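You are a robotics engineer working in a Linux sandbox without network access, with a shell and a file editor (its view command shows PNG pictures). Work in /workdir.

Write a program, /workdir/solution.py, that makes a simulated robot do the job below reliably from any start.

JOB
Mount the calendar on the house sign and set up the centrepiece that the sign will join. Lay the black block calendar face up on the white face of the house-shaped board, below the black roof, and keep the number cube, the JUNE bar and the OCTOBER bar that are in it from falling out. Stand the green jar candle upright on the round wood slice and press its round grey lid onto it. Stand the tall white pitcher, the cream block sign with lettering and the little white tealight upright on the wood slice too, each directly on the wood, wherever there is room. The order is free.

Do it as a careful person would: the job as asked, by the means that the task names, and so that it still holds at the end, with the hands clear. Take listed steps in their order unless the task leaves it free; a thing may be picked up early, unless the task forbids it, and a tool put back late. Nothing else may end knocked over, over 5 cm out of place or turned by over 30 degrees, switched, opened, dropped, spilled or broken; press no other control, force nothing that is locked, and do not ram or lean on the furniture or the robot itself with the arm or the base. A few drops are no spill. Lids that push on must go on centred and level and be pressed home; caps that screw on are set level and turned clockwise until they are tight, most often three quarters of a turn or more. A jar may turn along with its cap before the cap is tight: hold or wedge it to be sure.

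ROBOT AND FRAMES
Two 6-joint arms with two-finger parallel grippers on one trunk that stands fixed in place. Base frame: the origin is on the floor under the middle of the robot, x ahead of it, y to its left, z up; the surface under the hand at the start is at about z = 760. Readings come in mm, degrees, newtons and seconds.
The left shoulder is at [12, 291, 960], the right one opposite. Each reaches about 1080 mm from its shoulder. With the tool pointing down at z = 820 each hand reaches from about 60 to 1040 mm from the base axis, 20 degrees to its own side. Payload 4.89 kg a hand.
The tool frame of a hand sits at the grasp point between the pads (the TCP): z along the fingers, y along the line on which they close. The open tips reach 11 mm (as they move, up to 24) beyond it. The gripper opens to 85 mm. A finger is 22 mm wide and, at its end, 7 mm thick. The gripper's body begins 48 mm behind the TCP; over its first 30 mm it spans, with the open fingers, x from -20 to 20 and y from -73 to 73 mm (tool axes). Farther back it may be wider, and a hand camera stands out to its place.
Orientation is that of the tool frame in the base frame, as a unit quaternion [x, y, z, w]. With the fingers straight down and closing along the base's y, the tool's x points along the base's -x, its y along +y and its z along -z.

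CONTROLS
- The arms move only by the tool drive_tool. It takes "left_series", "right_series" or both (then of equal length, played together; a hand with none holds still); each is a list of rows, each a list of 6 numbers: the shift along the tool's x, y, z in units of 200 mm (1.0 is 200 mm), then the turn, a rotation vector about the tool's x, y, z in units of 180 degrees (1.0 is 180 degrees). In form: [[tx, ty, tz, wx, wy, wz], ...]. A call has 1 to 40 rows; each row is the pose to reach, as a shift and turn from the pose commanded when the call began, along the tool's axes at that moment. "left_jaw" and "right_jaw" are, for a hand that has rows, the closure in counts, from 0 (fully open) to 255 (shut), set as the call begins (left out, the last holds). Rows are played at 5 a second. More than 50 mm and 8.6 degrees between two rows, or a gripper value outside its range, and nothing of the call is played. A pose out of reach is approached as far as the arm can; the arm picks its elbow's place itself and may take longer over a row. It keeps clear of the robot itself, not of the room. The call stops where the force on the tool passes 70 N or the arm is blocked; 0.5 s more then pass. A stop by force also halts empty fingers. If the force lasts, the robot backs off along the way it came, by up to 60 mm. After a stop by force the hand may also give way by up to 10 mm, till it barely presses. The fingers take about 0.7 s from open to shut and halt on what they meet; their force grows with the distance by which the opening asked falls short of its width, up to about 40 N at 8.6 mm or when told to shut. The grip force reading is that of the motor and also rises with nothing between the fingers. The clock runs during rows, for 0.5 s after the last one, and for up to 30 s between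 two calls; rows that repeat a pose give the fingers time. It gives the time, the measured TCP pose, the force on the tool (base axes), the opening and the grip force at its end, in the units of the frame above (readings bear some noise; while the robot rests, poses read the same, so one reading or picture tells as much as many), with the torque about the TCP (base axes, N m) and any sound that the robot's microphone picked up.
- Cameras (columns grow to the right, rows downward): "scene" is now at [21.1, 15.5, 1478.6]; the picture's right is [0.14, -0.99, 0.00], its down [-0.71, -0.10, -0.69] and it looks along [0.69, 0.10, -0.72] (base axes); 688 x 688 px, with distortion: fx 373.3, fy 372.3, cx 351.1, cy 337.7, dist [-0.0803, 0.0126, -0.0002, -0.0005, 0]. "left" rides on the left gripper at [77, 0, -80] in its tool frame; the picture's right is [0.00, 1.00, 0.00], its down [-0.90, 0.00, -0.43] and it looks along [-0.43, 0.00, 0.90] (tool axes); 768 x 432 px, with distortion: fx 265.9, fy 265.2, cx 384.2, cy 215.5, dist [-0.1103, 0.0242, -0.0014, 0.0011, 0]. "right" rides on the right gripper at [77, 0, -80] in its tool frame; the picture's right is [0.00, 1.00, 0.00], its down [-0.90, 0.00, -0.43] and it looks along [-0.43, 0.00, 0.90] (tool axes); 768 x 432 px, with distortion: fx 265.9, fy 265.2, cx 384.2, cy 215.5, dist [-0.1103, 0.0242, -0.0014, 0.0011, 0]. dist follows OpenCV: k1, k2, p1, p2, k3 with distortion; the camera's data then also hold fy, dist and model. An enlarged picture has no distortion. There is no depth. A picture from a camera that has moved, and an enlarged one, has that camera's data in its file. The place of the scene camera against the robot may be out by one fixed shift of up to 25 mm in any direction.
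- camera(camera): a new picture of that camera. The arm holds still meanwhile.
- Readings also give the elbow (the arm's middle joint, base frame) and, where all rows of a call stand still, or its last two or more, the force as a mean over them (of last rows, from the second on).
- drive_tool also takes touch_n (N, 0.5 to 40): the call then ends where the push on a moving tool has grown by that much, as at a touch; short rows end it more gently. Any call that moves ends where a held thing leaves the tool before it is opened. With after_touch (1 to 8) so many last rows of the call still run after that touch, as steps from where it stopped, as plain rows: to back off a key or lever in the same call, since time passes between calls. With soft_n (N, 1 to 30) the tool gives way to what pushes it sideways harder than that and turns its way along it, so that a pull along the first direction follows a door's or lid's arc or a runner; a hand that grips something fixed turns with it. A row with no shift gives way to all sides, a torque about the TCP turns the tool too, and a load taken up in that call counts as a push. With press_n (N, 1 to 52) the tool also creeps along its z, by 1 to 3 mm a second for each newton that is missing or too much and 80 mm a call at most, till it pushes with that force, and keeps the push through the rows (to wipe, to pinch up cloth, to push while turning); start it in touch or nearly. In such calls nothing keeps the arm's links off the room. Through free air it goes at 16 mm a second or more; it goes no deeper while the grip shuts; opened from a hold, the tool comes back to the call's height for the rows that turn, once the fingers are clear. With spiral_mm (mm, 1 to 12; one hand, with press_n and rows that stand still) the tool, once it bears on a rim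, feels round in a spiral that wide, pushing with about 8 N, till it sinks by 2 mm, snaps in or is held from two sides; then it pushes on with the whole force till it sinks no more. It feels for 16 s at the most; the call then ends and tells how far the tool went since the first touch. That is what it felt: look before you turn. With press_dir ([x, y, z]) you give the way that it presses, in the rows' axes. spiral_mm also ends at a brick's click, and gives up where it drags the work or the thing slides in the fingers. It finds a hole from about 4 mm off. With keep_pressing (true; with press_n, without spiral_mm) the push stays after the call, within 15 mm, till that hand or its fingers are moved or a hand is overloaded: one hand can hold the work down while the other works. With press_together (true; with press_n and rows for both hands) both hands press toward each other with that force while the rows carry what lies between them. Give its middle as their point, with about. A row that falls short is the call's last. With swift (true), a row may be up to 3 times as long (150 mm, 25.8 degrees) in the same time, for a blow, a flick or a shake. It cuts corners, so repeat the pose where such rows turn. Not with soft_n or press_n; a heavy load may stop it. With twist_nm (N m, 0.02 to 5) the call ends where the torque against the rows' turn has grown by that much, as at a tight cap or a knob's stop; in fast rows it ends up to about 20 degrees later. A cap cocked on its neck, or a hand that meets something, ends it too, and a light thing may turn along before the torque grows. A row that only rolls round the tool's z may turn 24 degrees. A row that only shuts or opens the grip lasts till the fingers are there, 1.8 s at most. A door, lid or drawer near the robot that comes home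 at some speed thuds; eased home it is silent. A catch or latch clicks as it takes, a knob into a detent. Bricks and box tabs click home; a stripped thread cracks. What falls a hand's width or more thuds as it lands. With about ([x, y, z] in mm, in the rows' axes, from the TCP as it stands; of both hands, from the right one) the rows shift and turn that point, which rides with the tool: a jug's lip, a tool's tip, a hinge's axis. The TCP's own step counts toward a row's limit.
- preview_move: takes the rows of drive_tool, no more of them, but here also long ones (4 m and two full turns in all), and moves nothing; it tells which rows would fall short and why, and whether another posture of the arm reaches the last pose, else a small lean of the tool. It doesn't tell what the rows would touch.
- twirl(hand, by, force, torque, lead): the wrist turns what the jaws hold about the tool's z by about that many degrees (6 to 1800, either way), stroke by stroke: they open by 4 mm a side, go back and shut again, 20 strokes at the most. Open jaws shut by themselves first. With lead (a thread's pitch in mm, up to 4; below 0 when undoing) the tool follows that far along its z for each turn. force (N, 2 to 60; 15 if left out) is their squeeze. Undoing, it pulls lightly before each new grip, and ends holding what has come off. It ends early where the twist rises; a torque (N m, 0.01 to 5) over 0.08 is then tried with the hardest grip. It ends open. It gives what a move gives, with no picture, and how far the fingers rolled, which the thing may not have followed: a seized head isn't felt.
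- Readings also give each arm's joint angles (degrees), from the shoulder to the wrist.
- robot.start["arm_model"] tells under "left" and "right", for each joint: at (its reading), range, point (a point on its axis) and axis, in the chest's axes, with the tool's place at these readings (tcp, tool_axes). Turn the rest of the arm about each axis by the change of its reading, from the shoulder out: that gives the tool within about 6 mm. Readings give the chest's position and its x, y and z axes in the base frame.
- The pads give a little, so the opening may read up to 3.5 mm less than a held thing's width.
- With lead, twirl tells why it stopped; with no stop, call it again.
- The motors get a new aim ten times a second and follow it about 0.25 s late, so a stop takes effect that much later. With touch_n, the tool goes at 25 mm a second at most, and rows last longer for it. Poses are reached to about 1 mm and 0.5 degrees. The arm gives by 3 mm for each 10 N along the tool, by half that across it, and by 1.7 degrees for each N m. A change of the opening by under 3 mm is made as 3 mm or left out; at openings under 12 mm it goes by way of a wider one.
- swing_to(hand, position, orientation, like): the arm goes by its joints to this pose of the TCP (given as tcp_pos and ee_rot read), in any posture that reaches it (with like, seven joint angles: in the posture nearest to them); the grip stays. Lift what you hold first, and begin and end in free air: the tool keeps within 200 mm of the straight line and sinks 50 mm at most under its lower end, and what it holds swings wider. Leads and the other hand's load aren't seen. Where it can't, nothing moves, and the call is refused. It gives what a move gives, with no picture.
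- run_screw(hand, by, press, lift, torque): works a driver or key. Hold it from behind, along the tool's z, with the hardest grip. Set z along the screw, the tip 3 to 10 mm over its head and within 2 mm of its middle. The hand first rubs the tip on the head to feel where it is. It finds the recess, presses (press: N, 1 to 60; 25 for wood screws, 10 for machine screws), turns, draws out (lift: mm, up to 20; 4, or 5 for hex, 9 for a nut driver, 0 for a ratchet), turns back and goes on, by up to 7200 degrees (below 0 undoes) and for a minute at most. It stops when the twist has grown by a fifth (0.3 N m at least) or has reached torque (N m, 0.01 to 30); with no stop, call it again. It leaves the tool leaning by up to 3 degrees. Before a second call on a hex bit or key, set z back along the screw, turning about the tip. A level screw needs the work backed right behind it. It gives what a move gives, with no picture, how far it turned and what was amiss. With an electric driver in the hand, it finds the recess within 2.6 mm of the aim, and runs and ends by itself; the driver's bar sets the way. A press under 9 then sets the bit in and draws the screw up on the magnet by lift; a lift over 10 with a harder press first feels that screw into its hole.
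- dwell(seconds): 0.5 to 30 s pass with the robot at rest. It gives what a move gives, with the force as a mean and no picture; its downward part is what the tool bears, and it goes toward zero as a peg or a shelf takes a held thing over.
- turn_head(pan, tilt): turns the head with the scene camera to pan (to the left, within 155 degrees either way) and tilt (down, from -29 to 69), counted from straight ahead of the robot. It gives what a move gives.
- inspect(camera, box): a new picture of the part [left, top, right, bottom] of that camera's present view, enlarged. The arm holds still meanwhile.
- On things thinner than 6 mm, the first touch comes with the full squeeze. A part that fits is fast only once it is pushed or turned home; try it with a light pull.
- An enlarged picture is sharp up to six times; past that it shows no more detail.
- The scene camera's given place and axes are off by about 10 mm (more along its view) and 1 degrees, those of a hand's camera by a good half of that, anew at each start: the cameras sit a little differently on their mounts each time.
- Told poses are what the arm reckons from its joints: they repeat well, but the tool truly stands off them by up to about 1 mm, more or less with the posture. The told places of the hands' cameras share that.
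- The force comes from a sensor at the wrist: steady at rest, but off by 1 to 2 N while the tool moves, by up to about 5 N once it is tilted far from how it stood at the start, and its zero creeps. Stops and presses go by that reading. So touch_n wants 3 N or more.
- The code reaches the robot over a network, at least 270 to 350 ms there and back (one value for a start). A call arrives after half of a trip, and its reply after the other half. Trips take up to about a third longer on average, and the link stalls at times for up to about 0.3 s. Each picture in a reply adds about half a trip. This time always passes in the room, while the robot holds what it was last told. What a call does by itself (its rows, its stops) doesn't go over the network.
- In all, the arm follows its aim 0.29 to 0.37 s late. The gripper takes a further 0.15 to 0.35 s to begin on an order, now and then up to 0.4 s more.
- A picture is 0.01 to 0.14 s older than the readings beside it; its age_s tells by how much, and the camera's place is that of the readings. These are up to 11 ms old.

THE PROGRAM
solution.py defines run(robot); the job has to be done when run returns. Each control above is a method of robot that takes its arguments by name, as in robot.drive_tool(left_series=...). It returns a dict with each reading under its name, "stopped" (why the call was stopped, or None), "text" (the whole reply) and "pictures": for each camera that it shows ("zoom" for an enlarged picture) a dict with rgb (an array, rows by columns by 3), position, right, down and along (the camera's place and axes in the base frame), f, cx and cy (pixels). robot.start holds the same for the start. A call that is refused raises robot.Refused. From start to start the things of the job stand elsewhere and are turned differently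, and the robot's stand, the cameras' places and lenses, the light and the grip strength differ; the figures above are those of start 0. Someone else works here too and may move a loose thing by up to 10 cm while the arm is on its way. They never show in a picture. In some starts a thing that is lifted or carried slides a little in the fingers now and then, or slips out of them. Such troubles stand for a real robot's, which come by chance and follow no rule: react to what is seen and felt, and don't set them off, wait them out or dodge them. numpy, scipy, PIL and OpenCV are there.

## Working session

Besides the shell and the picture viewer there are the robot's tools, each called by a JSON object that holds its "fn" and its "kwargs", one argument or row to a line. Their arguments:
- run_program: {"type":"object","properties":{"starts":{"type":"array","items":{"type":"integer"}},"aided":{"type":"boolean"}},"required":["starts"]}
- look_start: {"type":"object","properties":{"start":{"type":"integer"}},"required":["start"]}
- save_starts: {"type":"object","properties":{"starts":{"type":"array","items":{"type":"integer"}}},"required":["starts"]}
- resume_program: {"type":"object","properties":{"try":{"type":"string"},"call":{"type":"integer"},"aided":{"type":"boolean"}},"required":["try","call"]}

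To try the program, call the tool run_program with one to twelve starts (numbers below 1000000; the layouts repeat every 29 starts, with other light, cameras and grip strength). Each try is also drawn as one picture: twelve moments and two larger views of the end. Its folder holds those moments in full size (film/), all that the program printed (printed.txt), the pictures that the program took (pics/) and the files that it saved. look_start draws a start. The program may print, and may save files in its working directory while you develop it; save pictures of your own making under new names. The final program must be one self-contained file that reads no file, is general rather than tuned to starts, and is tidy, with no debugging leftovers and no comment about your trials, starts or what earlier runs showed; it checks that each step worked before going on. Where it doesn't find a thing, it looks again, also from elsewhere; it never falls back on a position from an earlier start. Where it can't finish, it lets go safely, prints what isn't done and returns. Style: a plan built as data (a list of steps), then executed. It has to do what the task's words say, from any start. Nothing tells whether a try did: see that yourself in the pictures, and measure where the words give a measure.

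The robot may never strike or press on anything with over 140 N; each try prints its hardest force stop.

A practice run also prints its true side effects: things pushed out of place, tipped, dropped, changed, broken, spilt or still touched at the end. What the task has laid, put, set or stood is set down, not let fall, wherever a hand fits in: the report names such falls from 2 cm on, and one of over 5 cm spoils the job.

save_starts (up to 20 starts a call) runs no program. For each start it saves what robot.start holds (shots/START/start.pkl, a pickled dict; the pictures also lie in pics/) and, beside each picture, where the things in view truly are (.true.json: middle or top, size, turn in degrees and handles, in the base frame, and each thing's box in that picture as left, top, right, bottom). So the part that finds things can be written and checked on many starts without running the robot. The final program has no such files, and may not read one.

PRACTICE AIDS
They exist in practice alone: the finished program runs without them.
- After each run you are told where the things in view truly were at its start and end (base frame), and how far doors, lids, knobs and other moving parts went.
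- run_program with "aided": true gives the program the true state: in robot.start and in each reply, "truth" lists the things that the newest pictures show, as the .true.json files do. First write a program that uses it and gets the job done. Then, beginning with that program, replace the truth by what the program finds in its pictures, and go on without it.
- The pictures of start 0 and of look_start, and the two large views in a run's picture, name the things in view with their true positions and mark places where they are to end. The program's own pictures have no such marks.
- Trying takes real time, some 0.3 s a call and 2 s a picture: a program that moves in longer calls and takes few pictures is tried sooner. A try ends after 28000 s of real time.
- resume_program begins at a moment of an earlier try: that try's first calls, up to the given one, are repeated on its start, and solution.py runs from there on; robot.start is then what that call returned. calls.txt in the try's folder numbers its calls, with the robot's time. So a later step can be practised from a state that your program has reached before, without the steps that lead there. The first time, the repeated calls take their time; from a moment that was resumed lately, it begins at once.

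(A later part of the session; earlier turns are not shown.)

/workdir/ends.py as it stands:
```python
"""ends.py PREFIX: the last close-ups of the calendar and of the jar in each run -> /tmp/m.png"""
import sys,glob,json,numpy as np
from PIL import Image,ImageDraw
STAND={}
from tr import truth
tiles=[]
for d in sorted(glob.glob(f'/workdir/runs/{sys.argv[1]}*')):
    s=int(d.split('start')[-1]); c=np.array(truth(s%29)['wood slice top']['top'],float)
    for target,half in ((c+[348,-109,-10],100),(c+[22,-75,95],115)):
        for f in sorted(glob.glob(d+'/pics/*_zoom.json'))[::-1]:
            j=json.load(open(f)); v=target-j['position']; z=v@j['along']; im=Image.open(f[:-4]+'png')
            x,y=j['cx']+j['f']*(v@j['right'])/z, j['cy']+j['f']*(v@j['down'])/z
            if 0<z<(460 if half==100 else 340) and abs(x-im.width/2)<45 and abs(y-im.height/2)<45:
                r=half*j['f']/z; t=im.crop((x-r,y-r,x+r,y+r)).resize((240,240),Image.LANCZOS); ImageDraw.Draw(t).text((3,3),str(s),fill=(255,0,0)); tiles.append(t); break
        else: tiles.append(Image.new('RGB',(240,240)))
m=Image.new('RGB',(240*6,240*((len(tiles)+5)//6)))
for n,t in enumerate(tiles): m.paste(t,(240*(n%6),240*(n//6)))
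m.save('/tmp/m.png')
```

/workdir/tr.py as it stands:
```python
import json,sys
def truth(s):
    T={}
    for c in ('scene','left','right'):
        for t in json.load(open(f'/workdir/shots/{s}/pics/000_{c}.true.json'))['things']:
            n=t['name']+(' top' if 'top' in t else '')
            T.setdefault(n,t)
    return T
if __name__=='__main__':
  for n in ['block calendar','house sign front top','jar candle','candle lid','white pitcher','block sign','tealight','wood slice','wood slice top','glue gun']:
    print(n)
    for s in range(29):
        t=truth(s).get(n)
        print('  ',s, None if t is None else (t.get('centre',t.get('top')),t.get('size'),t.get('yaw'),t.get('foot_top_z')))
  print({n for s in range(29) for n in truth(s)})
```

View /tmp/m.png

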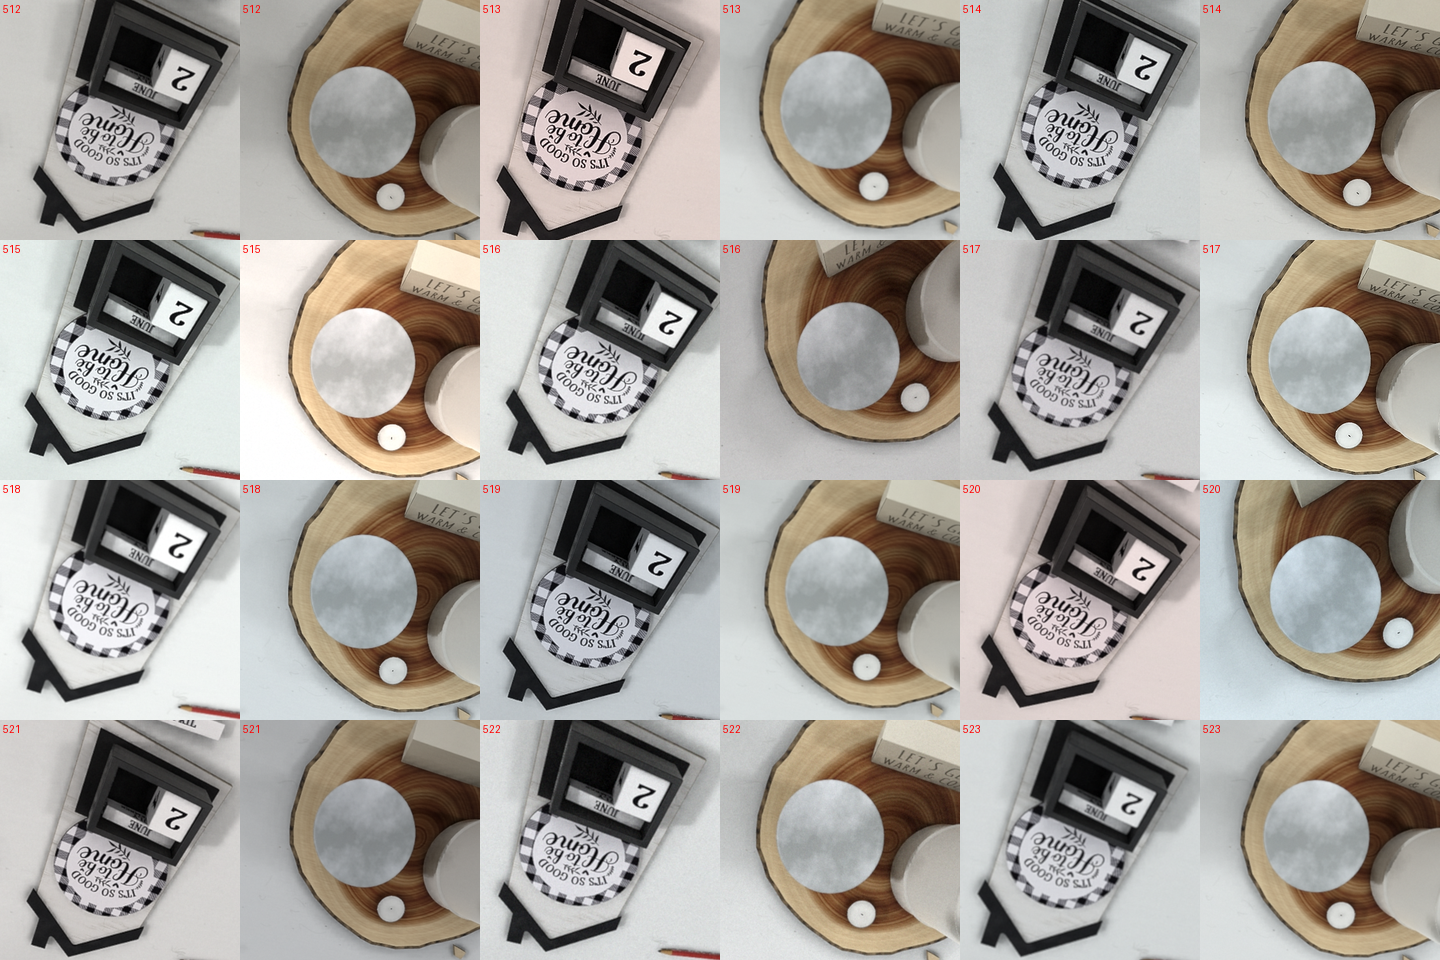

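{"fn": "run_program", "kwargs": {
  "starts": [524,525,526,527,528,529,530,531,532]
}}

```text
start 524: the program ran to its end; ended at 656 s after 256 calls; force stops 0; side effects: none; picture: runs/050_start524/film.png
truly, at the start (base frame, mm): block calendar middle [970.0, 178.0, 777.0], turned -118.0 degrees; house sign front top [965.0, -37.0, 765.0], turned -102.0 degrees; jar candle middle [625.0, -225.0, 804.0], turned 92.0 degrees; wood slice top [620.0, 70.0, 785.0], turned -90.0 degrees; white pitcher middle [635.0, 427.0, 890.0], turned -13.0 degrees; block sign middle [643.0, -545.0, 797.0], turned -33.0 degrees; tealight middle [726.0, -164.0, 768.0], turned -133.0 degrees; candle lid middle [510.0, -190.0, 767.0], turned -90.0 degrees
truly, at the end (base frame, mm): block calendar middle [969.0, -38.0, 782.0], turned -103.0 degrees; house sign front top [965.0, -37.0, 765.0], turned -102.0 degrees; jar candle middle [644.0, -6.0, 829.0], turned 91.0 degrees; wood slice top [620.0, 70.0, 785.0], turned -90.0 degrees; white pitcher middle [649.0, 159.0, 915.0], turned -31.0 degrees; block sign middle [533.0, 79.0, 822.0], turned 90.0 degrees; tealight middle [724.0, 60.0, 793.0], turned -178.0 degrees
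truly, parts that move: loaded glue stick slides from 0 (shut) to 126 (open) mm: 0 at the start, 0 to 0 on the way, 0 at the end; glue gun trigger turns from 0 (shut) to 17 (open) degrees: -0 at the start, -0 to -0 on the way, -0 at the end; feed carriage slides from 0 (shut) to 5 (open) mm: -0 at the start, -0 to -0 on the way, -0 at the end; outlet switch turns from -9 (shut) to 9 (open) degrees: 9 at the start, 9 to 9 on the way, 9 at the end
stand the pitcher on the wood slice: the pitcher does not come up with the hand
All done.

start 525: the program ran to its end; ended at 626 s after 242 calls; force stops 0; side effects: none; picture: runs/050_start525/film.png
truly, at the start (base frame, mm): block calendar middle [1014.0, 144.0, 777.0], turned -169.0 degrees; house sign front top [965.0, -37.0, 765.0], turned -102.0 degrees; jar candle middle [650.0, -190.0, 804.0], turned -90.0 degrees; wood slice top [620.0, 70.0, 785.0], turned -90.0 degrees; white pitcher middle [609.0, 527.0, 890.0], turned -176.0 degrees; block sign middle [520.0, -485.0, 797.0], turned 17.0 degrees; tealight middle [836.0, -85.0, 768.0], turned -81.0 degrees; candle lid middle [510.0, -190.0, 767.0], turned -90.0 degrees; glue gun trigger middle [866.0, -328.0, 776.0], turned to -0.0 degrees (shut 0.0, open 17.0); glue gun cord middle [785.0, -509.0, 768.0]; glue gun middle [863.0, -339.0, 776.0], turned -67.0 degrees; loaded glue stick middle [884.0, -212.0, 776.0], slid to 0.0 (shut 0.0, open 126.0)
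truly, at the end (base frame, mm): block calendar middle [968.0, -38.0, 782.0], turned -103.0 degrees; house sign front top [965.0, -37.0, 765.0], turned -102.0 degrees; jar candle middle [643.0, -6.0, 829.0], turned -91.0 degrees; wood slice top [620.0, 70.0, 785.0], turned -90.0 degrees; white pitcher middle [660.0, 131.0, 915.0], turned -105.0 degrees; block sign middle [533.0, 78.0, 822.0], turned -90.0 degrees; tealight middle [723.0, 59.0, 793.0], turned -81.0 degrees
truly, parts that move: glue gun trigger turns from 0 (shut) to 17 (open) degrees: -0 at the start, -0 to -0 on the way, -0 at the end; loaded glue stick slides from 0 (shut) to 126 (open) mm: 0 at the start, 0 to 0 on the way, 0 at the end; feed carriage slides from 0 (shut) to 5 (open) mm: -0 at the start, -0 to -0 on the way, -0 at the end; outlet switch turns from -9 (shut) to 9 (open) degrees: 9 at the start, 9 to 9 on the way, 9 at the end
All done.

start 526: the program ran to its end; ended at 532 s after 219 calls; force stops 0; side effects: none; picture: runs/050_start526/film.png
truly, at the start (base frame, mm): block calendar middle [945.0, 148.0, 777.0], turned -134.0 degrees; house sign front top [965.0, -37.0, 765.0], turned -102.0 degrees; jar candle middle [665.0, -210.0, 804.0], turned 159.0 degrees; wood slice top [620.0, 70.0, 785.0], turned -90.0 degrees; white pitcher middle [522.0, 372.0, 890.0], turned -88.0 degrees; block sign middle [534.0, -306.0, 797.0], turned -43.0 degrees; tealight middle [828.0, -18.0, 768.0], turned 168.0 degrees; candle lid middle [510.0, -190.0, 767.0], turned -90.0 degrees; wood slice middle [623.0, 70.0, 772.0], turned -90.0 degrees; wood offcut middle [769.0, 191.0, 764.0], turned -105.0 degrees; wood offcut middle [795.0, 243.0, 764.0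], turned -50.0 degrees
truly, at the end (base frame, mm): block calendar middle [968.0, -39.0, 782.0], turned -102.0 degrees; house sign front top [965.0, -37.0, 765.0], turned -102.0 degrees; jar candle middle [642.0, -7.0, 829.0], turned 159.0 degrees; wood slice top [620.0, 70.0, 785.0], turned -90.0 degrees; white pitcher middle [663.0, 143.0, 915.0], turned -91.0 degrees; block sign middle [533.0, 77.0, 822.0], turned -90.0 degrees; tealight middle [723.0, 57.0, 793.0], turned 169.0 degrees
truly, parts that move: loaded glue stick slides from 0 (shut) to 126 (open) mm: 0 at the start, 0 to 0 on the way, 0 at the end; glue gun trigger turns from 0 (shut) to 17 (open) degrees: -0 at the start, -0 to -0 on the way, -0 at the end; feed carriage slides from 0 (shut) to 5 (open) mm: -0 at the start, -0 to -0 on the way, -0 at the end
All done.

start 527: the program ran to its end; ended at 544 s after 226 calls; force stops 0; side effects: none; picture: runs/050_start527/film.png
truly, at the start (base frame, mm): block calendar middle [928.0, 168.0, 777.0], turned -114.0 degrees; house sign front top [915.0, -37.0, 765.0], turned -102.0 degrees; jar candle middle [594.0, -238.0, 804.0], turned 107.0 degrees; wood slice top [570.0, 70.0, 785.0], turned -90.0 degrees; white pitcher middle [540.0, 528.0, 890.0], turned 89.0 degrees; block sign middle [491.0, -383.0, 797.0], turned 23.0 degrees; tealight middle [678.0, -139.0, 768.0], turned 99.0 degrees; wood slice middle [573.0, 70.0, 772.0], turned -90.0 degrees; glue gun trigger middle [816.0, -328.0, 776.0], turned to -0.0 degrees (shut 0.0, open 17.0); glue gun cord middle [735.0, -509.0, 768.0]; glue gun middle [813.0, -339.0, 776.0], turned -67.0 degrees; loaded glue stick middle [834.0, -212.0, 776.0], slid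 to 0.0 (shut 0.0, open 126.0); wood offcut middle [719.0, 191.0, 764.0], turned -105.0 degrees; candle lid middle [460.0, -190.0, 767.0], turned -90.0 degrees; drip tile middle [909.0, -402.0, 762.0], turned -67.0 degrees; wood offcut middle [745.0, 243.0, 764.0], turned -50.0 degrees
truly, at the end (base frame, mm): block calendar middle [918.0, -39.0, 782.0], turned -102.0 degrees; house sign front top [915.0, -37.0, 765.0], turned -102.0 degrees; jar candle middle [591.0, -6.0, 829.0], turned 108.0 degrees; wood slice top [570.0, 70.0, 785.0], turned -90.0 degrees; white pitcher middle [576.0, 152.0, 915.0], turned 61.0 degrees; block sign middle [482.0, 80.0, 822.0], turned 90.0 degrees; tealight middle [672.0, 58.0, 793.0], turned 99.0 degrees
truly, parts that move: glue gun trigger turns from 0 (shut) to 17 (open) degrees: -0 at the start, -0 to -0 on the way, -0 at the end; loaded glue stick slides from 0 (shut) to 126 (open) mm: 0 at the start, 0 to 0 on the way, 0 at the end; feed carriage slides from 0 (shut) to 5 (open) mm: -0 at the start, -0 to -0 on the way, -0 at the end; outlet switch turns from -9 (shut) to 9 (open) degrees: 9 at the start, 9 to 9 on the way, 9 at the end
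All done.

start 528: the program ran to its end; ended at 641 s after 254 calls; force stops 0; side effects: none; picture: runs/050_start528/film.png
truly, at the start (base frame, mm): block calendar middle [956.0, 48.0, 777.0], turned 2.0 degrees; house sign front top [1015.0, -137.0, 765.0], turned -102.0 degrees; jar candle middle [700.0, -290.0, 804.0], turned -90.0 degrees; wood slice top [670.0, -30.0, 785.0], turned -90.0 degrees; white pitcher middle [557.0, 299.0, 890.0], turned -179.0 degrees; block sign middle [608.0, -613.0, 797.0], turned -138.0 degrees; tealight middle [886.0, -236.0, 768.0], turned 73.0 degrees; candle lid middle [560.0, -290.0, 767.0], turned -90.0 degrees; wood slice middle [673.0, -30.0, 772.0], turned -90.0 degrees
truly, at the end (base frame, mm): block calendar middle [1017.0, -139.0, 782.0], turned -103.0 degrees; house sign front top [1015.0, -137.0, 765.0], turned -102.0 degrees; jar candle middle [692.0, -106.0, 829.0], turned -89.0 degrees; wood slice top [670.0, -30.0, 785.0], turned -90.0 degrees; white pitcher middle [712.0, 35.0, 915.0], turned -105.0 degrees; block sign middle [582.0, -25.0, 822.0], turned -90.0 degrees; tealight middle [773.0, -42.0, 793.0], turned 119.0 degrees
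truly, parts that move: loaded glue stick slides from 0 (shut) to 126 (open) mm: 0 at the start, 0 to 0 on the way, 0 at the end; glue gun trigger turns from 0 (shut) to 17 (open) degrees: -0 at the start, -0 to -0 on the way, -0 at the end; feed carriage slides from 0 (shut) to 5 (open) mm: -0 at the start, -0 to -0 on the way, -0 at the end; outlet switch turns from -9 (shut) to 9 (open) degrees: 9 at the start, 9 to 9 on the way, 9 at the end
All done.

start 529: the program ran to its end; ended at 572 s after 223 calls; force stops 0; side effects: none; picture: runs/050_start529/film.png
truly, at the start (base frame, mm): block calendar middle [931.0, 99.0, 777.0], turned -142.0 degrees; house sign front top [965.0, -87.0, 765.0], turned -102.0 degrees; jar candle middle [650.0, -240.0, 804.0], turned -90.0 degrees; wood slice top [620.0, 20.0, 785.0], turned -90.0 degrees; white pitcher middle [594.0, 491.0, 890.0], turned -100.0 degrees; block sign middle [641.0, -347.0, 797.0], turned 161.0 degrees; tealight middle [935.0, -229.0, 768.0], turned 91.0 degrees; candle lid middle [510.0, -240.0, 767.0], turned -90.0 degrees; wood slice middle [623.0, 20.0, 772.0], turned -90.0 degrees; wood offcut middle [769.0, 141.0, 764.0], turned -105.0 degrees
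truly, at the end (base frame, mm): block calendar middle [968.0, -88.0, 782.0], turned -102.0 degrees; house sign front top [965.0, -87.0, 765.0], turned -102.0 degrees; jar candle middle [644.0, -56.0, 829.0], turned -90.0 degrees; wood slice top [620.0, 20.0, 785.0], turned -90.0 degrees; white pitcher middle [660.0, 85.0, 915.0], turned -106.0 degrees; block sign middle [532.0, 28.0, 822.0], turned 91.0 degrees; tealight middle [723.0, 9.0, 793.0], turned 46.0 degrees
truly, parts that move: loaded glue stick slides from 0 (shut) to 126 (open) mm: 0 at the start, 0 to 0 on the way, 0 at the end; glue gun trigger turns from 0 (shut) to 17 (open) degrees: -0 at the start, -0 to -0 on the way, -0 at the end; feed carriage slides from 0 (shut) to 5 (open) mm: -0 at the start, -0 to -0 on the way, -0 at the end
All done.

start 530: the program ran to its end; ended at 571 s after 234 calls; force stops 0; side effects: none; picture: runs/050_start530/film.png
truly, at the start (base frame, mm): block calendar middle [919.0, 62.0, 777.0], turned -8.0 degrees; house sign front top [915.0, -137.0, 765.0], turned -102.0 degrees; jar candle middle [594.0, -283.0, 804.0], turned 156.0 degrees; wood slice top [570.0, -30.0, 785.0], turned -90.0 degrees; white pitcher middle [550.0, 270.0, 890.0], turned -90.0 degrees; block sign middle [463.0, -521.0, 797.0], turned -82.0 degrees; tealight middle [578.0, -420.0, 768.0], turned 74.0 degrees; wood slice middle [573.0, -30.0, 772.0], turned -90.0 degrees; wood offcut middle [719.0, 92.0, 764.0], turned -105.0 degrees; wood offcut middle [745.0, 143.0, 764.0], turned -50.0 degrees; candle lid middle [460.0, -290.0, 767.0], turned -90.0 degrees; blank plaque middle [735.0, 280.0, 766.0], turned -86.0 degrees
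truly, at the end (base frame, mm): block calendar middle [915.0, -139.0, 782.0], turned -102.0 degrees; house sign front top [915.0, -137.0, 765.0], turned -102.0 degrees; jar candle middle [592.0, -106.0, 829.0], turned 156.0 degrees; wood slice top [570.0, -30.0, 785.0], turned -90.0 degrees; white pitcher middle [612.0, 42.0, 915.0], turned -90.0 degrees; block sign middle [482.0, -23.0, 822.0], turned 90.0 degrees; tealight middle [673.0, -42.0, 793.0], turned 119.0 degrees
truly, parts that move: loaded glue stick slides from 0 (shut) to 126 (open) mm: 0 at the start, 0 to 0 on the way, 0 at the end; feed carriage slides from 0 (shut) to 5 (open) mm: -0 at the start, -0 to -0 on the way, -0 at the end; glue gun trigger turns from 0 (shut) to 17 (open) degrees: -0 at the start, -0 to -0 on the way, -0 at the end; outlet switch turns from -9 (shut) to 9 (open) degrees: 9 at the start, 9 to 9 on the way, 9 at the end
All done.

start 531: the program ran to its end; ended at 557 s after 230 calls; force stops 0; side effects: none; picture: runs/050_start531/film.png
truly, at the start (base frame, mm): block calendar middle [947.0, 160.0, 777.0], turned -29.0 degrees; house sign front top [965.0, -37.0, 765.0], turned -102.0 degrees; jar candle middle [638.0, -234.0, 804.0], turned 80.0 degrees; wood slice top [620.0, 70.0, 785.0], turned -90.0 degrees; white pitcher middle [637.0, 511.0, 890.0], turned 171.0 degrees; block sign middle [563.0, -541.0, 797.0], turned 38.0 degrees; tealight middle [736.0, -138.0, 768.0], turned 13.0 degrees; wood slice middle [623.0, 70.0, 772.0], turned -90.0 degrees; wood offcut middle [769.0, 192.0, 764.0], turned -105.0 degrees; glue gun cord middle [785.0, -509.0, 768.0]; wood offcut middle [795.0, 243.0, 764.0], turned -50.0 degrees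; glue gun trigger middle [866.0, -328.0, 776.0], turned to -0.0 degrees (shut 0.0, open 17.0); blank plaque middle [785.0, 380.0, 766.0], turned -86.0 degrees; glue gun middle [863.0, -339.0, 776.0], turned -67.0 degrees; low digit cube middle [904.0, 123.0, 777.0], turned -29.0 degrees; candle lid middle [510.0, -190.0, 767.0], turned -90.0 degrees
truly, at the end (base frame, mm): block calendar middle [966.0, -39.0, 782.0], turned -102.0 degrees; house sign front top [965.0, -37.0, 765.0], turned -102.0 degrees; jar candle middle [642.0, -7.0, 829.0], turned 81.0 degrees; wood slice top [620.0, 70.0, 785.0], turned -90.0 degrees; white pitcher middle [629.0, 153.0, 915.0], turned 60.0 degrees; block sign middle [532.0, 79.0, 822.0], turned 90.0 degrees; tealight middle [722.0, 58.0, 793.0], turned 13.0 degrees
truly, parts that move: glue gun trigger turns from 0 (shut) to 17 (open) degrees: -0 at the start, -0 to -0 on the way, -0 at the end; loaded glue stick slides from 0 (shut) to 126 (open) mm: 0 at the start, 0 to 0 on the way, 0 at the end; feed carriage slides from 0 (shut) to 5 (open) mm: -0 at the start, -0 to -0 on the way, -0 at the end; outlet switch turns from -9 (shut) to 9 (open) degrees: 9 at the start, 9 to 9 on the way, 9 at the end
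All done.

start 532: the program ran to its end; ended at 560 s after 231 calls; force stops 0; side effects: none; picture: runs/050_start532/film.png
truly, at the start (base frame, mm): block calendar middle [966.0, 121.0, 777.0], turned -84.0 degrees; house sign front top [1015.0, -87.0, 765.0], turned -102.0 degrees; jar candle middle [700.0, -240.0, 804.0], turned -90.0 degrees; wood slice top [670.0, 20.0, 785.0], turned -90.0 degrees; white pitcher middle [556.0, 527.0, 890.0], turned -20.0 degrees; block sign middle [659.0, -481.0, 797.0], turned -68.0 degrees; tealight middle [887.0, -206.0, 768.0], turned -99.0 degrees; candle lid middle [560.0, -240.0, 767.0], turned -90.0 degrees; wood slice middle [673.0, 20.0, 772.0], turned -90.0 degrees; wood offcut middle [819.0, 141.0, 764.0], turned -105.0 degrees
truly, at the end (base frame, mm): block calendar middle [1014.0, -88.0, 782.0], turned -103.0 degrees; house sign front top [1015.0, -87.0, 765.0], turned -102.0 degrees; jar candle middle [692.0, -55.0, 829.0], turned -89.0 degrees; wood slice top [670.0, 20.0, 785.0], turned -90.0 degrees; white pitcher middle [699.0, 108.0, 915.0], turned -41.0 degrees; block sign middle [581.0, 29.0, 822.0], turned -90.0 degrees; tealight middle [774.0, 10.0, 793.0], turned -99.0 degrees
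truly, parts that move: loaded glue stick slides from 0 (shut) to 126 (open) mm: 0 at the start, 0 to 0 on the way, 0 at the end; glue gun trigger turns from 0 (shut) to 17 (open) degrees: -0 at the start, -0 to -0 on the way, -0 at the end; feed carriage slides from 0 (shut) to 5 (open) mm: -0 at the start, -0 to -0 on the way, -0 at the end; outlet switch turns from -9 (shut) to 9 (open) degrees: 9 at the start, 9 to 9 on the way, 9 at the end
All done.
```

{"fn": "run_program", "kwargs": {
  "starts": [533,534,535,536,537,538,539,540]
}}

```text
start 533: the program ran to its end; ended at 656 s after 258 calls; force stops 0; side effects: none; picture: runs/051_start533/film.png
truly, at the start (base frame, mm): block calendar middle [906.0, 130.0, 777.0], turned 164.0 degrees; house sign front top [965.0, -87.0, 765.0], turned -102.0 degrees; jar candle middle [659.0, -272.0, 804.0], turned 22.0 degrees; wood slice top [620.0, 20.0, 785.0], turned -90.0 degrees; white pitcher middle [649.0, 330.0, 890.0], turned -179.0 degrees; block sign middle [571.0, -423.0, 797.0], turned 26.0 degrees; tealight middle [782.0, -197.0, 768.0], turned 34.0 degrees; candle lid middle [510.0, -240.0, 767.0], turned -90.0 degrees; wood slice middle [623.0, 20.0, 772.0], turned -90.0 degrees; wood offcut middle [769.0, 142.0, 764.0], turned -105.0 degrees; wood offcut middle [795.0, 193.0, 764.0], turned -50.0 degrees
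truly, at the end (base frame, mm): block calendar middle [968.0, -89.0, 782.0], turned -103.0 degrees; house sign front top [965.0, -87.0, 765.0], turned -102.0 degrees; jar candle middle [644.0, -56.0, 829.0], turned 23.0 degrees; wood slice top [620.0, 20.0, 785.0], turned -90.0 degrees; white pitcher middle [662.0, 81.0, 915.0], turned -108.0 degrees; block sign middle [531.0, 29.0, 822.0], turned 90.0 degrees; tealight middle [722.0, 8.0, 793.0], turned 79.0 degrees
truly, parts that move: loaded glue stick slides from 0 (shut) to 126 (open) mm: 0 at the start, 0 to 0 on the way, 0 at the end; glue gun trigger turns from 0 (shut) to 17 (open) degrees: -0 at the start, -0 to -0 on the way, -0 at the end; feed carriage slides from 0 (shut) to 5 (open) mm: -0 at the start, -0 to -0 on the way, -0 at the end; outlet switch turns from -9 (shut) to 9 (open) degrees: 9 at the start, 9 to 9 on the way, 9 at the end
All done.

start 534: the program ran to its end; ended at 518 s after 221 calls; force stops 0; side effects: none; picture: runs/051_start534/film.png
truly, at the start (base frame, mm): block calendar middle [873.0, 160.0, 777.0], turned -142.0 degrees; house sign front top [915.0, -37.0, 765.0], turned -102.0 degrees; jar candle middle [600.0, -190.0, 804.0], turned -90.0 degrees; wood slice top [570.0, 70.0, 785.0], turned -90.0 degrees; white pitcher middle [514.0, 341.0, 890.0], turned -108.0 degrees; block sign middle [452.0, -453.0, 797.0], turned -64.0 degrees; tealight middle [521.0, -282.0, 768.0], turned -82.0 degrees; wood slice middle [573.0, 70.0, 772.0], turned -90.0 degrees; candle lid middle [460.0, -190.0, 767.0], turned -90.0 degrees; glue gun trigger middle [816.0, -328.0, 776.0], turned to -0.0 degrees (shut 0.0, open 17.0); wood offcut middle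 [719.0, 191.0, 764.0], turned -105.0 degrees; glue gun middle [813.0, -339.0, 776.0], turned -67.0 degrees; glue gun cord middle [735.0, -509.0, 768.0]; loaded glue stick middle [834.0, -212.0, 776.0], slid to 0.0 (shut 0.0, open 126.0); wood offcut middle [745.0, 243.0, 764.0], turned -50.0 degrees
truly, at the end (base frame, mm): block calendar middle [919.0, -39.0, 782.0], turned -102.0 degrees; house sign front top [915.0, -37.0, 765.0], turned -102.0 degrees; jar candle middle [593.0, -6.0, 829.0], turned -88.0 degrees; wood slice top [570.0, 70.0, 785.0], turned -90.0 degrees; white pitcher middle [611.0, 137.0, 915.0], turned -104.0 degrees; block sign middle [483.0, 79.0, 822.0], turned -90.0 degrees; tealight middle [672.0, 59.0, 793.0], turned -81.0 degrees
truly, parts that move: glue gun trigger turns from 0 (shut) to 17 (open) degrees: -0 at the start, -0 to -0 on the way, -0 at the end; loaded glue stick slides from 0 (shut) to 126 (open) mm: 0 at the start, 0 to 0 on the way, 0 at the end; feed carriage slides from 0 (shut) to 5 (open) mm: -0 at the start, -0 to -0 on the way, -0 at the end; outlet switch turns from -9 (shut) to 9 (open) degrees: 9 at the start, 9 to 9 on the way, 9 at the end
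All done.

start 535: the program ran to its end; ended at 598 s after 239 calls; force stops 0; side effects: none; picture: runs/051_start535/film.png
truly, at the start (base frame, mm): block calendar middle [919.0, 73.0, 777.0], turned 104.0 degrees; house sign front top [965.0, -87.0, 765.0], turned -102.0 degrees; jar candle middle [650.0, -240.0, 804.0], turned -90.0 degrees; wood slice top [620.0, 20.0, 785.0], turned -90.0 degrees; white pitcher middle [593.0, 428.0, 890.0], turned -20.0 degrees; block sign middle [511.0, -356.0, 797.0], turned -24.0 degrees; tealight middle [833.0, -143.0, 768.0], turned -90.0 degrees; candle lid middle [510.0, -240.0, 767.0], turned -90.0 degrees; wood slice middle [623.0, 20.0, 772.0], turned -90.0 degrees; wood offcut middle [769.0, 141.0, 764.0], turned -105.0 degrees; wood offcut middle [795.0, 193.0, 764.0], turned -50.0 degrees
truly, at the end (base frame, mm): block calendar middle [966.0, -85.0, 782.0], turned -102.0 degrees; house sign front top [965.0, -87.0, 765.0], turned -102.0 degrees; jar candle middle [642.0, -54.0, 829.0], turned -89.0 degrees; wood slice top [620.0, 20.0, 785.0], turned -90.0 degrees; white pitcher middle [655.0, 104.0, 915.0], turned -45.0 degrees; block sign middle [532.0, 31.0, 822.0], turned 90.0 degrees; tealight middle [722.0, 10.0, 793.0], turned -135.0 degrees
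truly, parts that move: loaded glue stick slides from 0 (shut) to 126 (open) mm: 0 at the start, 0 to 0 on the way, 0 at the end; glue gun trigger turns from 0 (shut) to 17 (open) degrees: -0 at the start, -0 to -0 on the way, -0 at the end; feed carriage slides from 0 (shut) to 5 (open) mm: -0 at the start, -0 to -0 on the way, -0 at the end
All done.

start 536: the program ran to its end; ended at 557 s after 237 calls; force stops 0; side effects: none; picture: runs/051_start536/film.png
truly, at the start (base frame, mm): block calendar middle [867.0, 152.0, 777.0], turned 174.0 degrees; house sign front top [915.0, -87.0, 765.0], turned -102.0 degrees; jar candle middle [602.0, -261.0, 804.0], turned -102.0 degrees; wood slice top [570.0, 20.0, 785.0], turned -90.0 degrees; white pitcher middle [550.0, 320.0, 890.0], turned -90.0 degrees; block sign middle [495.0, -469.0, 797.0], turned 157.0 degrees; tealight middle [780.0, -118.0, 768.0], turned 91.0 degrees; glue gun cord middle [735.0, -559.0, 768.0]; glue gun trigger middle [816.0, -378.0, 776.0], turned to -0.0 degrees (shut 0.0, open 17.0); wood slice middle [573.0, 20.0, 772.0], turned -90.0 degrees; glue gun middle [813.0, -389.0, 776.0], turned -67.0 degrees; wood offcut middle [719.0, 142.0, 764.0], turned -105.0 degrees; candle lid middle [460.0, -240.0, 767.0], turned -90.0 degrees; loaded glue stick middle [834.0, -261.0, 776.0], slid to 0.0 (shut 0.0, open 126.0); wood offcut middle [745.0, 193.0, 764.0], turned -50.0 degrees; drip tile middle [910.0, -452.0, 762.0], turned -67.0 degrees
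truly, at the end (base frame, mm): block calendar middle [918.0, -89.0, 782.0], turned -102.0 degrees; house sign front top [915.0, -87.0, 765.0], turned -102.0 degrees; jar candle middle [592.0, -55.0, 829.0], turned -103.0 degrees; wood slice top [570.0, 20.0, 785.0], turned -90.0 degrees; white pitcher middle [610.0, 90.0, 915.0], turned -89.0 degrees; block sign middle [481.0, 31.0, 822.0], turned -90.0 degrees; tealight middle [672.0, 9.0, 793.0], turned 91.0 degrees
truly, parts that move: glue gun trigger turns from 0 (shut) to 17 (open) degrees: -0 at the start, -0 to -0 on the way, -0 at the end; loaded glue stick slides from 0 (shut) to 126 (open) mm: 0 at the start, 0 to 0 on the way, 0 at the end; feed carriage slides from 0 (shut) to 5 (open) mm: -0 at the start, -0 to -0 on the way, -0 at the end; outlet switch turns from -9 (shut) to 9 (open) degrees: 9 at the start, 9 to 9 on the way, 9 at the end
All done.

start 537: the program ran to its end; ended at 671 s after 270 calls; force stops 0; side effects: none; picture: runs/051_start537/film.png
truly, at the start (base frame, mm): block calendar middle [896.0, 151.0, 777.0], turned 94.0 degrees; house sign front top [915.0, -37.0, 765.0], turned -102.0 degrees; jar candle middle [584.0, -201.0, 804.0], turned 95.0 degrees; wood slice top [570.0, 70.0, 785.0], turned -90.0 degrees; white pitcher middle [554.0, 513.0, 890.0], turned 82.0 degrees; block sign middle [547.0, -500.0, 797.0], turned -163.0 degrees; tealight middle [776.0, -38.0, 768.0], turned -112.0 degrees; wood offcut middle [719.0, 191.0, 764.0], turned -105.0 degrees; wood offcut middle [745.0, 243.0, 764.0], turned -50.0 degrees; wood slice middle [573.0, 70.0, 772.0], turned -90.0 degrees; candle lid middle [460.0, -190.0, 767.0], turned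 -90.0 degrees; blank plaque middle [735.0, 380.0, 766.0], turned -86.0 degrees
truly, at the end (base frame, mm): block calendar middle [917.0, -39.0, 782.0], turned -102.0 degrees; house sign front top [915.0, -37.0, 765.0], turned -102.0 degrees; jar candle middle [591.0, -7.0, 829.0], turned 96.0 degrees; wood slice top [570.0, 70.0, 785.0], turned -90.0 degrees; white pitcher middle [570.0, 145.0, 915.0], turned 59.0 degrees; block sign middle [481.0, 78.0, 822.0], turned -90.0 degrees; tealight middle [672.0, 58.0, 793.0], turned -113.0 degrees
truly, parts that move: loaded glue stick slides from 0 (shut) to 126 (open) mm: 0 at the start, 0 to 0 on the way, 0 at the end; glue gun trigger turns from 0 (shut) to 17 (open) degrees: -0 at the start, -0 to -0 on the way, -0 at the end; feed carriage slides from 0 (shut) to 5 (open) mm: -0 at the start, -0 to -0 on the way, -0 at the end; outlet switch turns from -9 (shut) to 9 (open) degrees: 9 at the start, 9 to 9 on the way, 9 at the end
lay the calendar on the house sign: the calendar has slipped
All done.

start 538: the program ran to its end; ended at 602 s after 244 calls; force stops 0; side effects: none; picture: runs/051_start538/film.png
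truly, at the start (base frame, mm): block calendar middle [840.0, 86.0, 777.0], turned 85.0 degrees; house sign front top [915.0, -87.0, 765.0], turned -102.0 degrees; jar candle middle [583.0, -227.0, 804.0], turned -91.0 degrees; wood slice top [570.0, 20.0, 785.0], turned -90.0 degrees; white pitcher middle [466.0, 387.0, 890.0], turned -85.0 degrees; block sign middle [564.0, -405.0, 797.0], turned 48.0 degrees; tealight middle [779.0, -189.0, 768.0], turned 167.0 degrees; wood slice middle [573.0, 20.0, 772.0], turned -90.0 degrees; wood offcut middle [719.0, 142.0, 764.0], turned -105.0 degrees; wood offcut middle [745.0, 193.0, 764.0], turned -50.0 degrees; glue gun trigger middle [816.0, -378.0, 776.0], turned to -0.0 degrees (shut 0.0, open 17.0); glue gun cord middle [735.0, -559.0, 768.0]; blank plaque middle [735.0, 330.0, 766.0], turned -86.0 degrees; month bar middle [872.0, 81.0, 777.0], turned 82.0 degrees; glue gun middle [813.0, -389.0, 776.0], turned -67.0 degrees; candle lid middle [460.0, -240.0, 767.0], turned -90.0 degrees
truly, at the end (base frame, mm): block calendar middle [917.0, -87.0, 782.0], turned -103.0 degrees; house sign front top [915.0, -87.0, 765.0], turned -102.0 degrees; jar candle middle [594.0, -54.0, 829.0], turned -91.0 degrees; wood slice top [570.0, 20.0, 785.0], turned -90.0 degrees; white pitcher middle [611.0, 94.0, 915.0], turned -91.0 degrees; block sign middle [482.0, 30.0, 822.0], turned -90.0 degrees; tealight middle [673.0, 9.0, 793.0], turned 167.0 degrees
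truly, parts that move: glue gun trigger turns from 0 (shut) to 17 (open) degrees: -0 at the start, -0 to -0 on the way, -0 at the end; loaded glue stick slides from 0 (shut) to 126 (open) mm: 0 at the start, 0 to 0 on the way, 0 at the end; feed carriage slides from 0 (shut) to 5 (open) mm: -0 at the start, -0 to -0 on the way, -0 at the end; outlet switch turns from -9 (shut) to 9 (open) degrees: 9 at the start, 9 to 9 on the way, 9 at the end
All done.

start 539: the program ran to its end; ended at 612 s after 245 calls; force stops 0; side effects: none; picture: runs/051_start539/film.png
truly, at the start (base frame, mm): block calendar middle [895.0, 66.0, 777.0], turned 40.0 degrees; house sign front top [915.0, -137.0, 765.0], turned -102.0 degrees; jar candle middle [596.0, -362.0, 804.0], turned -87.0 degrees; wood slice top [570.0, -30.0, 785.0], turned -90.0 degrees; white pitcher middle [573.0, 333.0, 890.0], turned -174.0 degrees; block sign middle [611.0, -594.0, 797.0], turned -64.0 degrees; tealight middle [702.0, -282.0, 768.0], turned 167.0 degrees; candle lid middle [460.0, -290.0, 767.0], turned -90.0 degrees; wood slice middle [573.0, -30.0, 772.0], turned -90.0 degrees; wood offcut middle [719.0, 91.0, 764.0], turned -105.0 degrees; wood offcut middle [745.0, 143.0, 764.0], turned -50.0 degrees; glue gun trigger middle [815.0, -428.0, 776.0], turned to -0.0 degrees (shut 0.0, open 17.0); blank plaque middle [735.0, 280.0, 766.0], turned -86.0 degrees; glue gun middle [813.0, -439.0, 776.0], turned -67.0 degrees; loaded glue stick middle [834.0, -312.0, 776.0], slid to 0.0 (shut 0.0, open 126.0)
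truly, at the end (base frame, mm): block calendar middle [917.0, -138.0, 782.0], turned -102.0 degrees; house sign front top [915.0, -137.0, 765.0], turned -102.0 degrees; jar candle middle [591.0, -106.0, 829.0], turned -90.0 degrees; wood slice top [570.0, -30.0, 785.0], turned -90.0 degrees; white pitcher middle [610.0, 29.0, 915.0], turned -107.0 degrees; block sign middle [483.0, -21.0, 822.0], turned -90.0 degrees; tealight middle [671.0, -42.0, 793.0], turned 110.0 degrees
truly, parts that move: glue gun trigger turns from 0 (shut) to 17 (open) degrees: -0 at the start, -0 to -0 on the way, -0 at the end; loaded glue stick slides from 0 (shut) to 126 (open) mm: 0 at the start, 0 to 0 on the way, 0 at the end; feed carriage slides from 0 (shut) to 5 (open) mm: -0 at the start, -0 to -0 on the way, -0 at the end; outlet switch turns from -9 (shut) to 9 (open) degrees: 9 at the start, 9 to 9 on the way, 9 at the end
All done.

start 540: the program ran to its end; ended at 631 s after 253 calls; force stops 0; side effects: none; picture: runs/051_start540/film.png
truly, at the start (base frame, mm): block calendar middle [943.0, 52.0, 777.0], turned 35.0 degrees; house sign front top [915.0, -137.0, 765.0], turned -102.0 degrees; jar candle middle [583.0, -359.0, 804.0], turned 86.0 degrees; wood slice top [570.0, -30.0, 785.0], turned -90.0 degrees; white pitcher middle [547.0, 337.0, 890.0], turned -96.0 degrees; block sign middle [576.0, -585.0, 797.0], turned -125.0 degrees; tealight middle [772.0, -241.0, 768.0], turned -27.0 degrees; wood slice middle [573.0, -30.0, 772.0], turned -90.0 degrees; glue gun cord middle [735.0, -609.0, 768.0]; wood offcut middle [719.0, 91.0, 764.0], turned -105.0 degrees; glue gun trigger middle [815.0, -428.0, 776.0], turned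 to -0.0 degrees (shut 0.0, open 17.0); wood offcut middle [745.0, 143.0, 764.0], turned -50.0 degrees; candle lid middle [460.0, -290.0, 767.0], turned -90.0 degrees; glue gun middle [813.0, -439.0, 776.0], turned -67.0 degrees; blank plaque middle [735.0, 280.0, 766.0], turned -86.0 degrees; outlet switch middle [766.0, -796.0, 798.0], turned to 9.0 degrees (shut -9.0, open 9.0)
truly, at the end (base frame, mm): block calendar middle [917.0, -137.0, 782.0], turned -102.0 degrees; house sign front top [915.0, -137.0, 765.0], turned -102.0 degrees; jar candle middle [594.0, -105.0, 829.0], turned 86.0 degrees; wood slice top [570.0, -30.0, 785.0], turned -90.0 degrees; white pitcher middle [613.0, 39.0, 915.0], turned -105.0 degrees; block sign middle [483.0, -22.0, 822.0], turned -90.0 degrees; tealight middle [672.0, -41.0, 793.0], turned -72.0 degrees
truly, parts that move: glue gun trigger turns from 0 (shut) to 17 (open) degrees: -0 at the start, -0 to -0 on the way, -0 at the end; outlet switch turns from -9 (shut) to 9 (open) degrees: 9 at the start, 9 to 9 on the way, 9 at the end; loaded glue stick slides from 0 (shut) to 126 (open) mm: 0 at the start, 0 to 0 on the way, 0 at the end; feed carriage slides from 0 (shut) to 5 (open) mm: -0 at the start, -0 to -0 on the way, -0 at the end
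All done.
```

```bash
cd /workdir && cmp solution.py final_d.py && echo same && wc solution.py && python ends.py 050 && cp /tmp/m.png /tmp/m050.png && python ends.py 051 && cp /tmp/m.png /tmp/m051.png && ls -la /tmp/m05*.png
```

```text
same
 1188  7091 58237 solution.py
-rw-r--r-- 1 agent agent 1577333 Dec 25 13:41 /tmp/m050.png
-rw-r--r-- 1 agent agent 1483022 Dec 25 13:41 /tmp/m051.png
```

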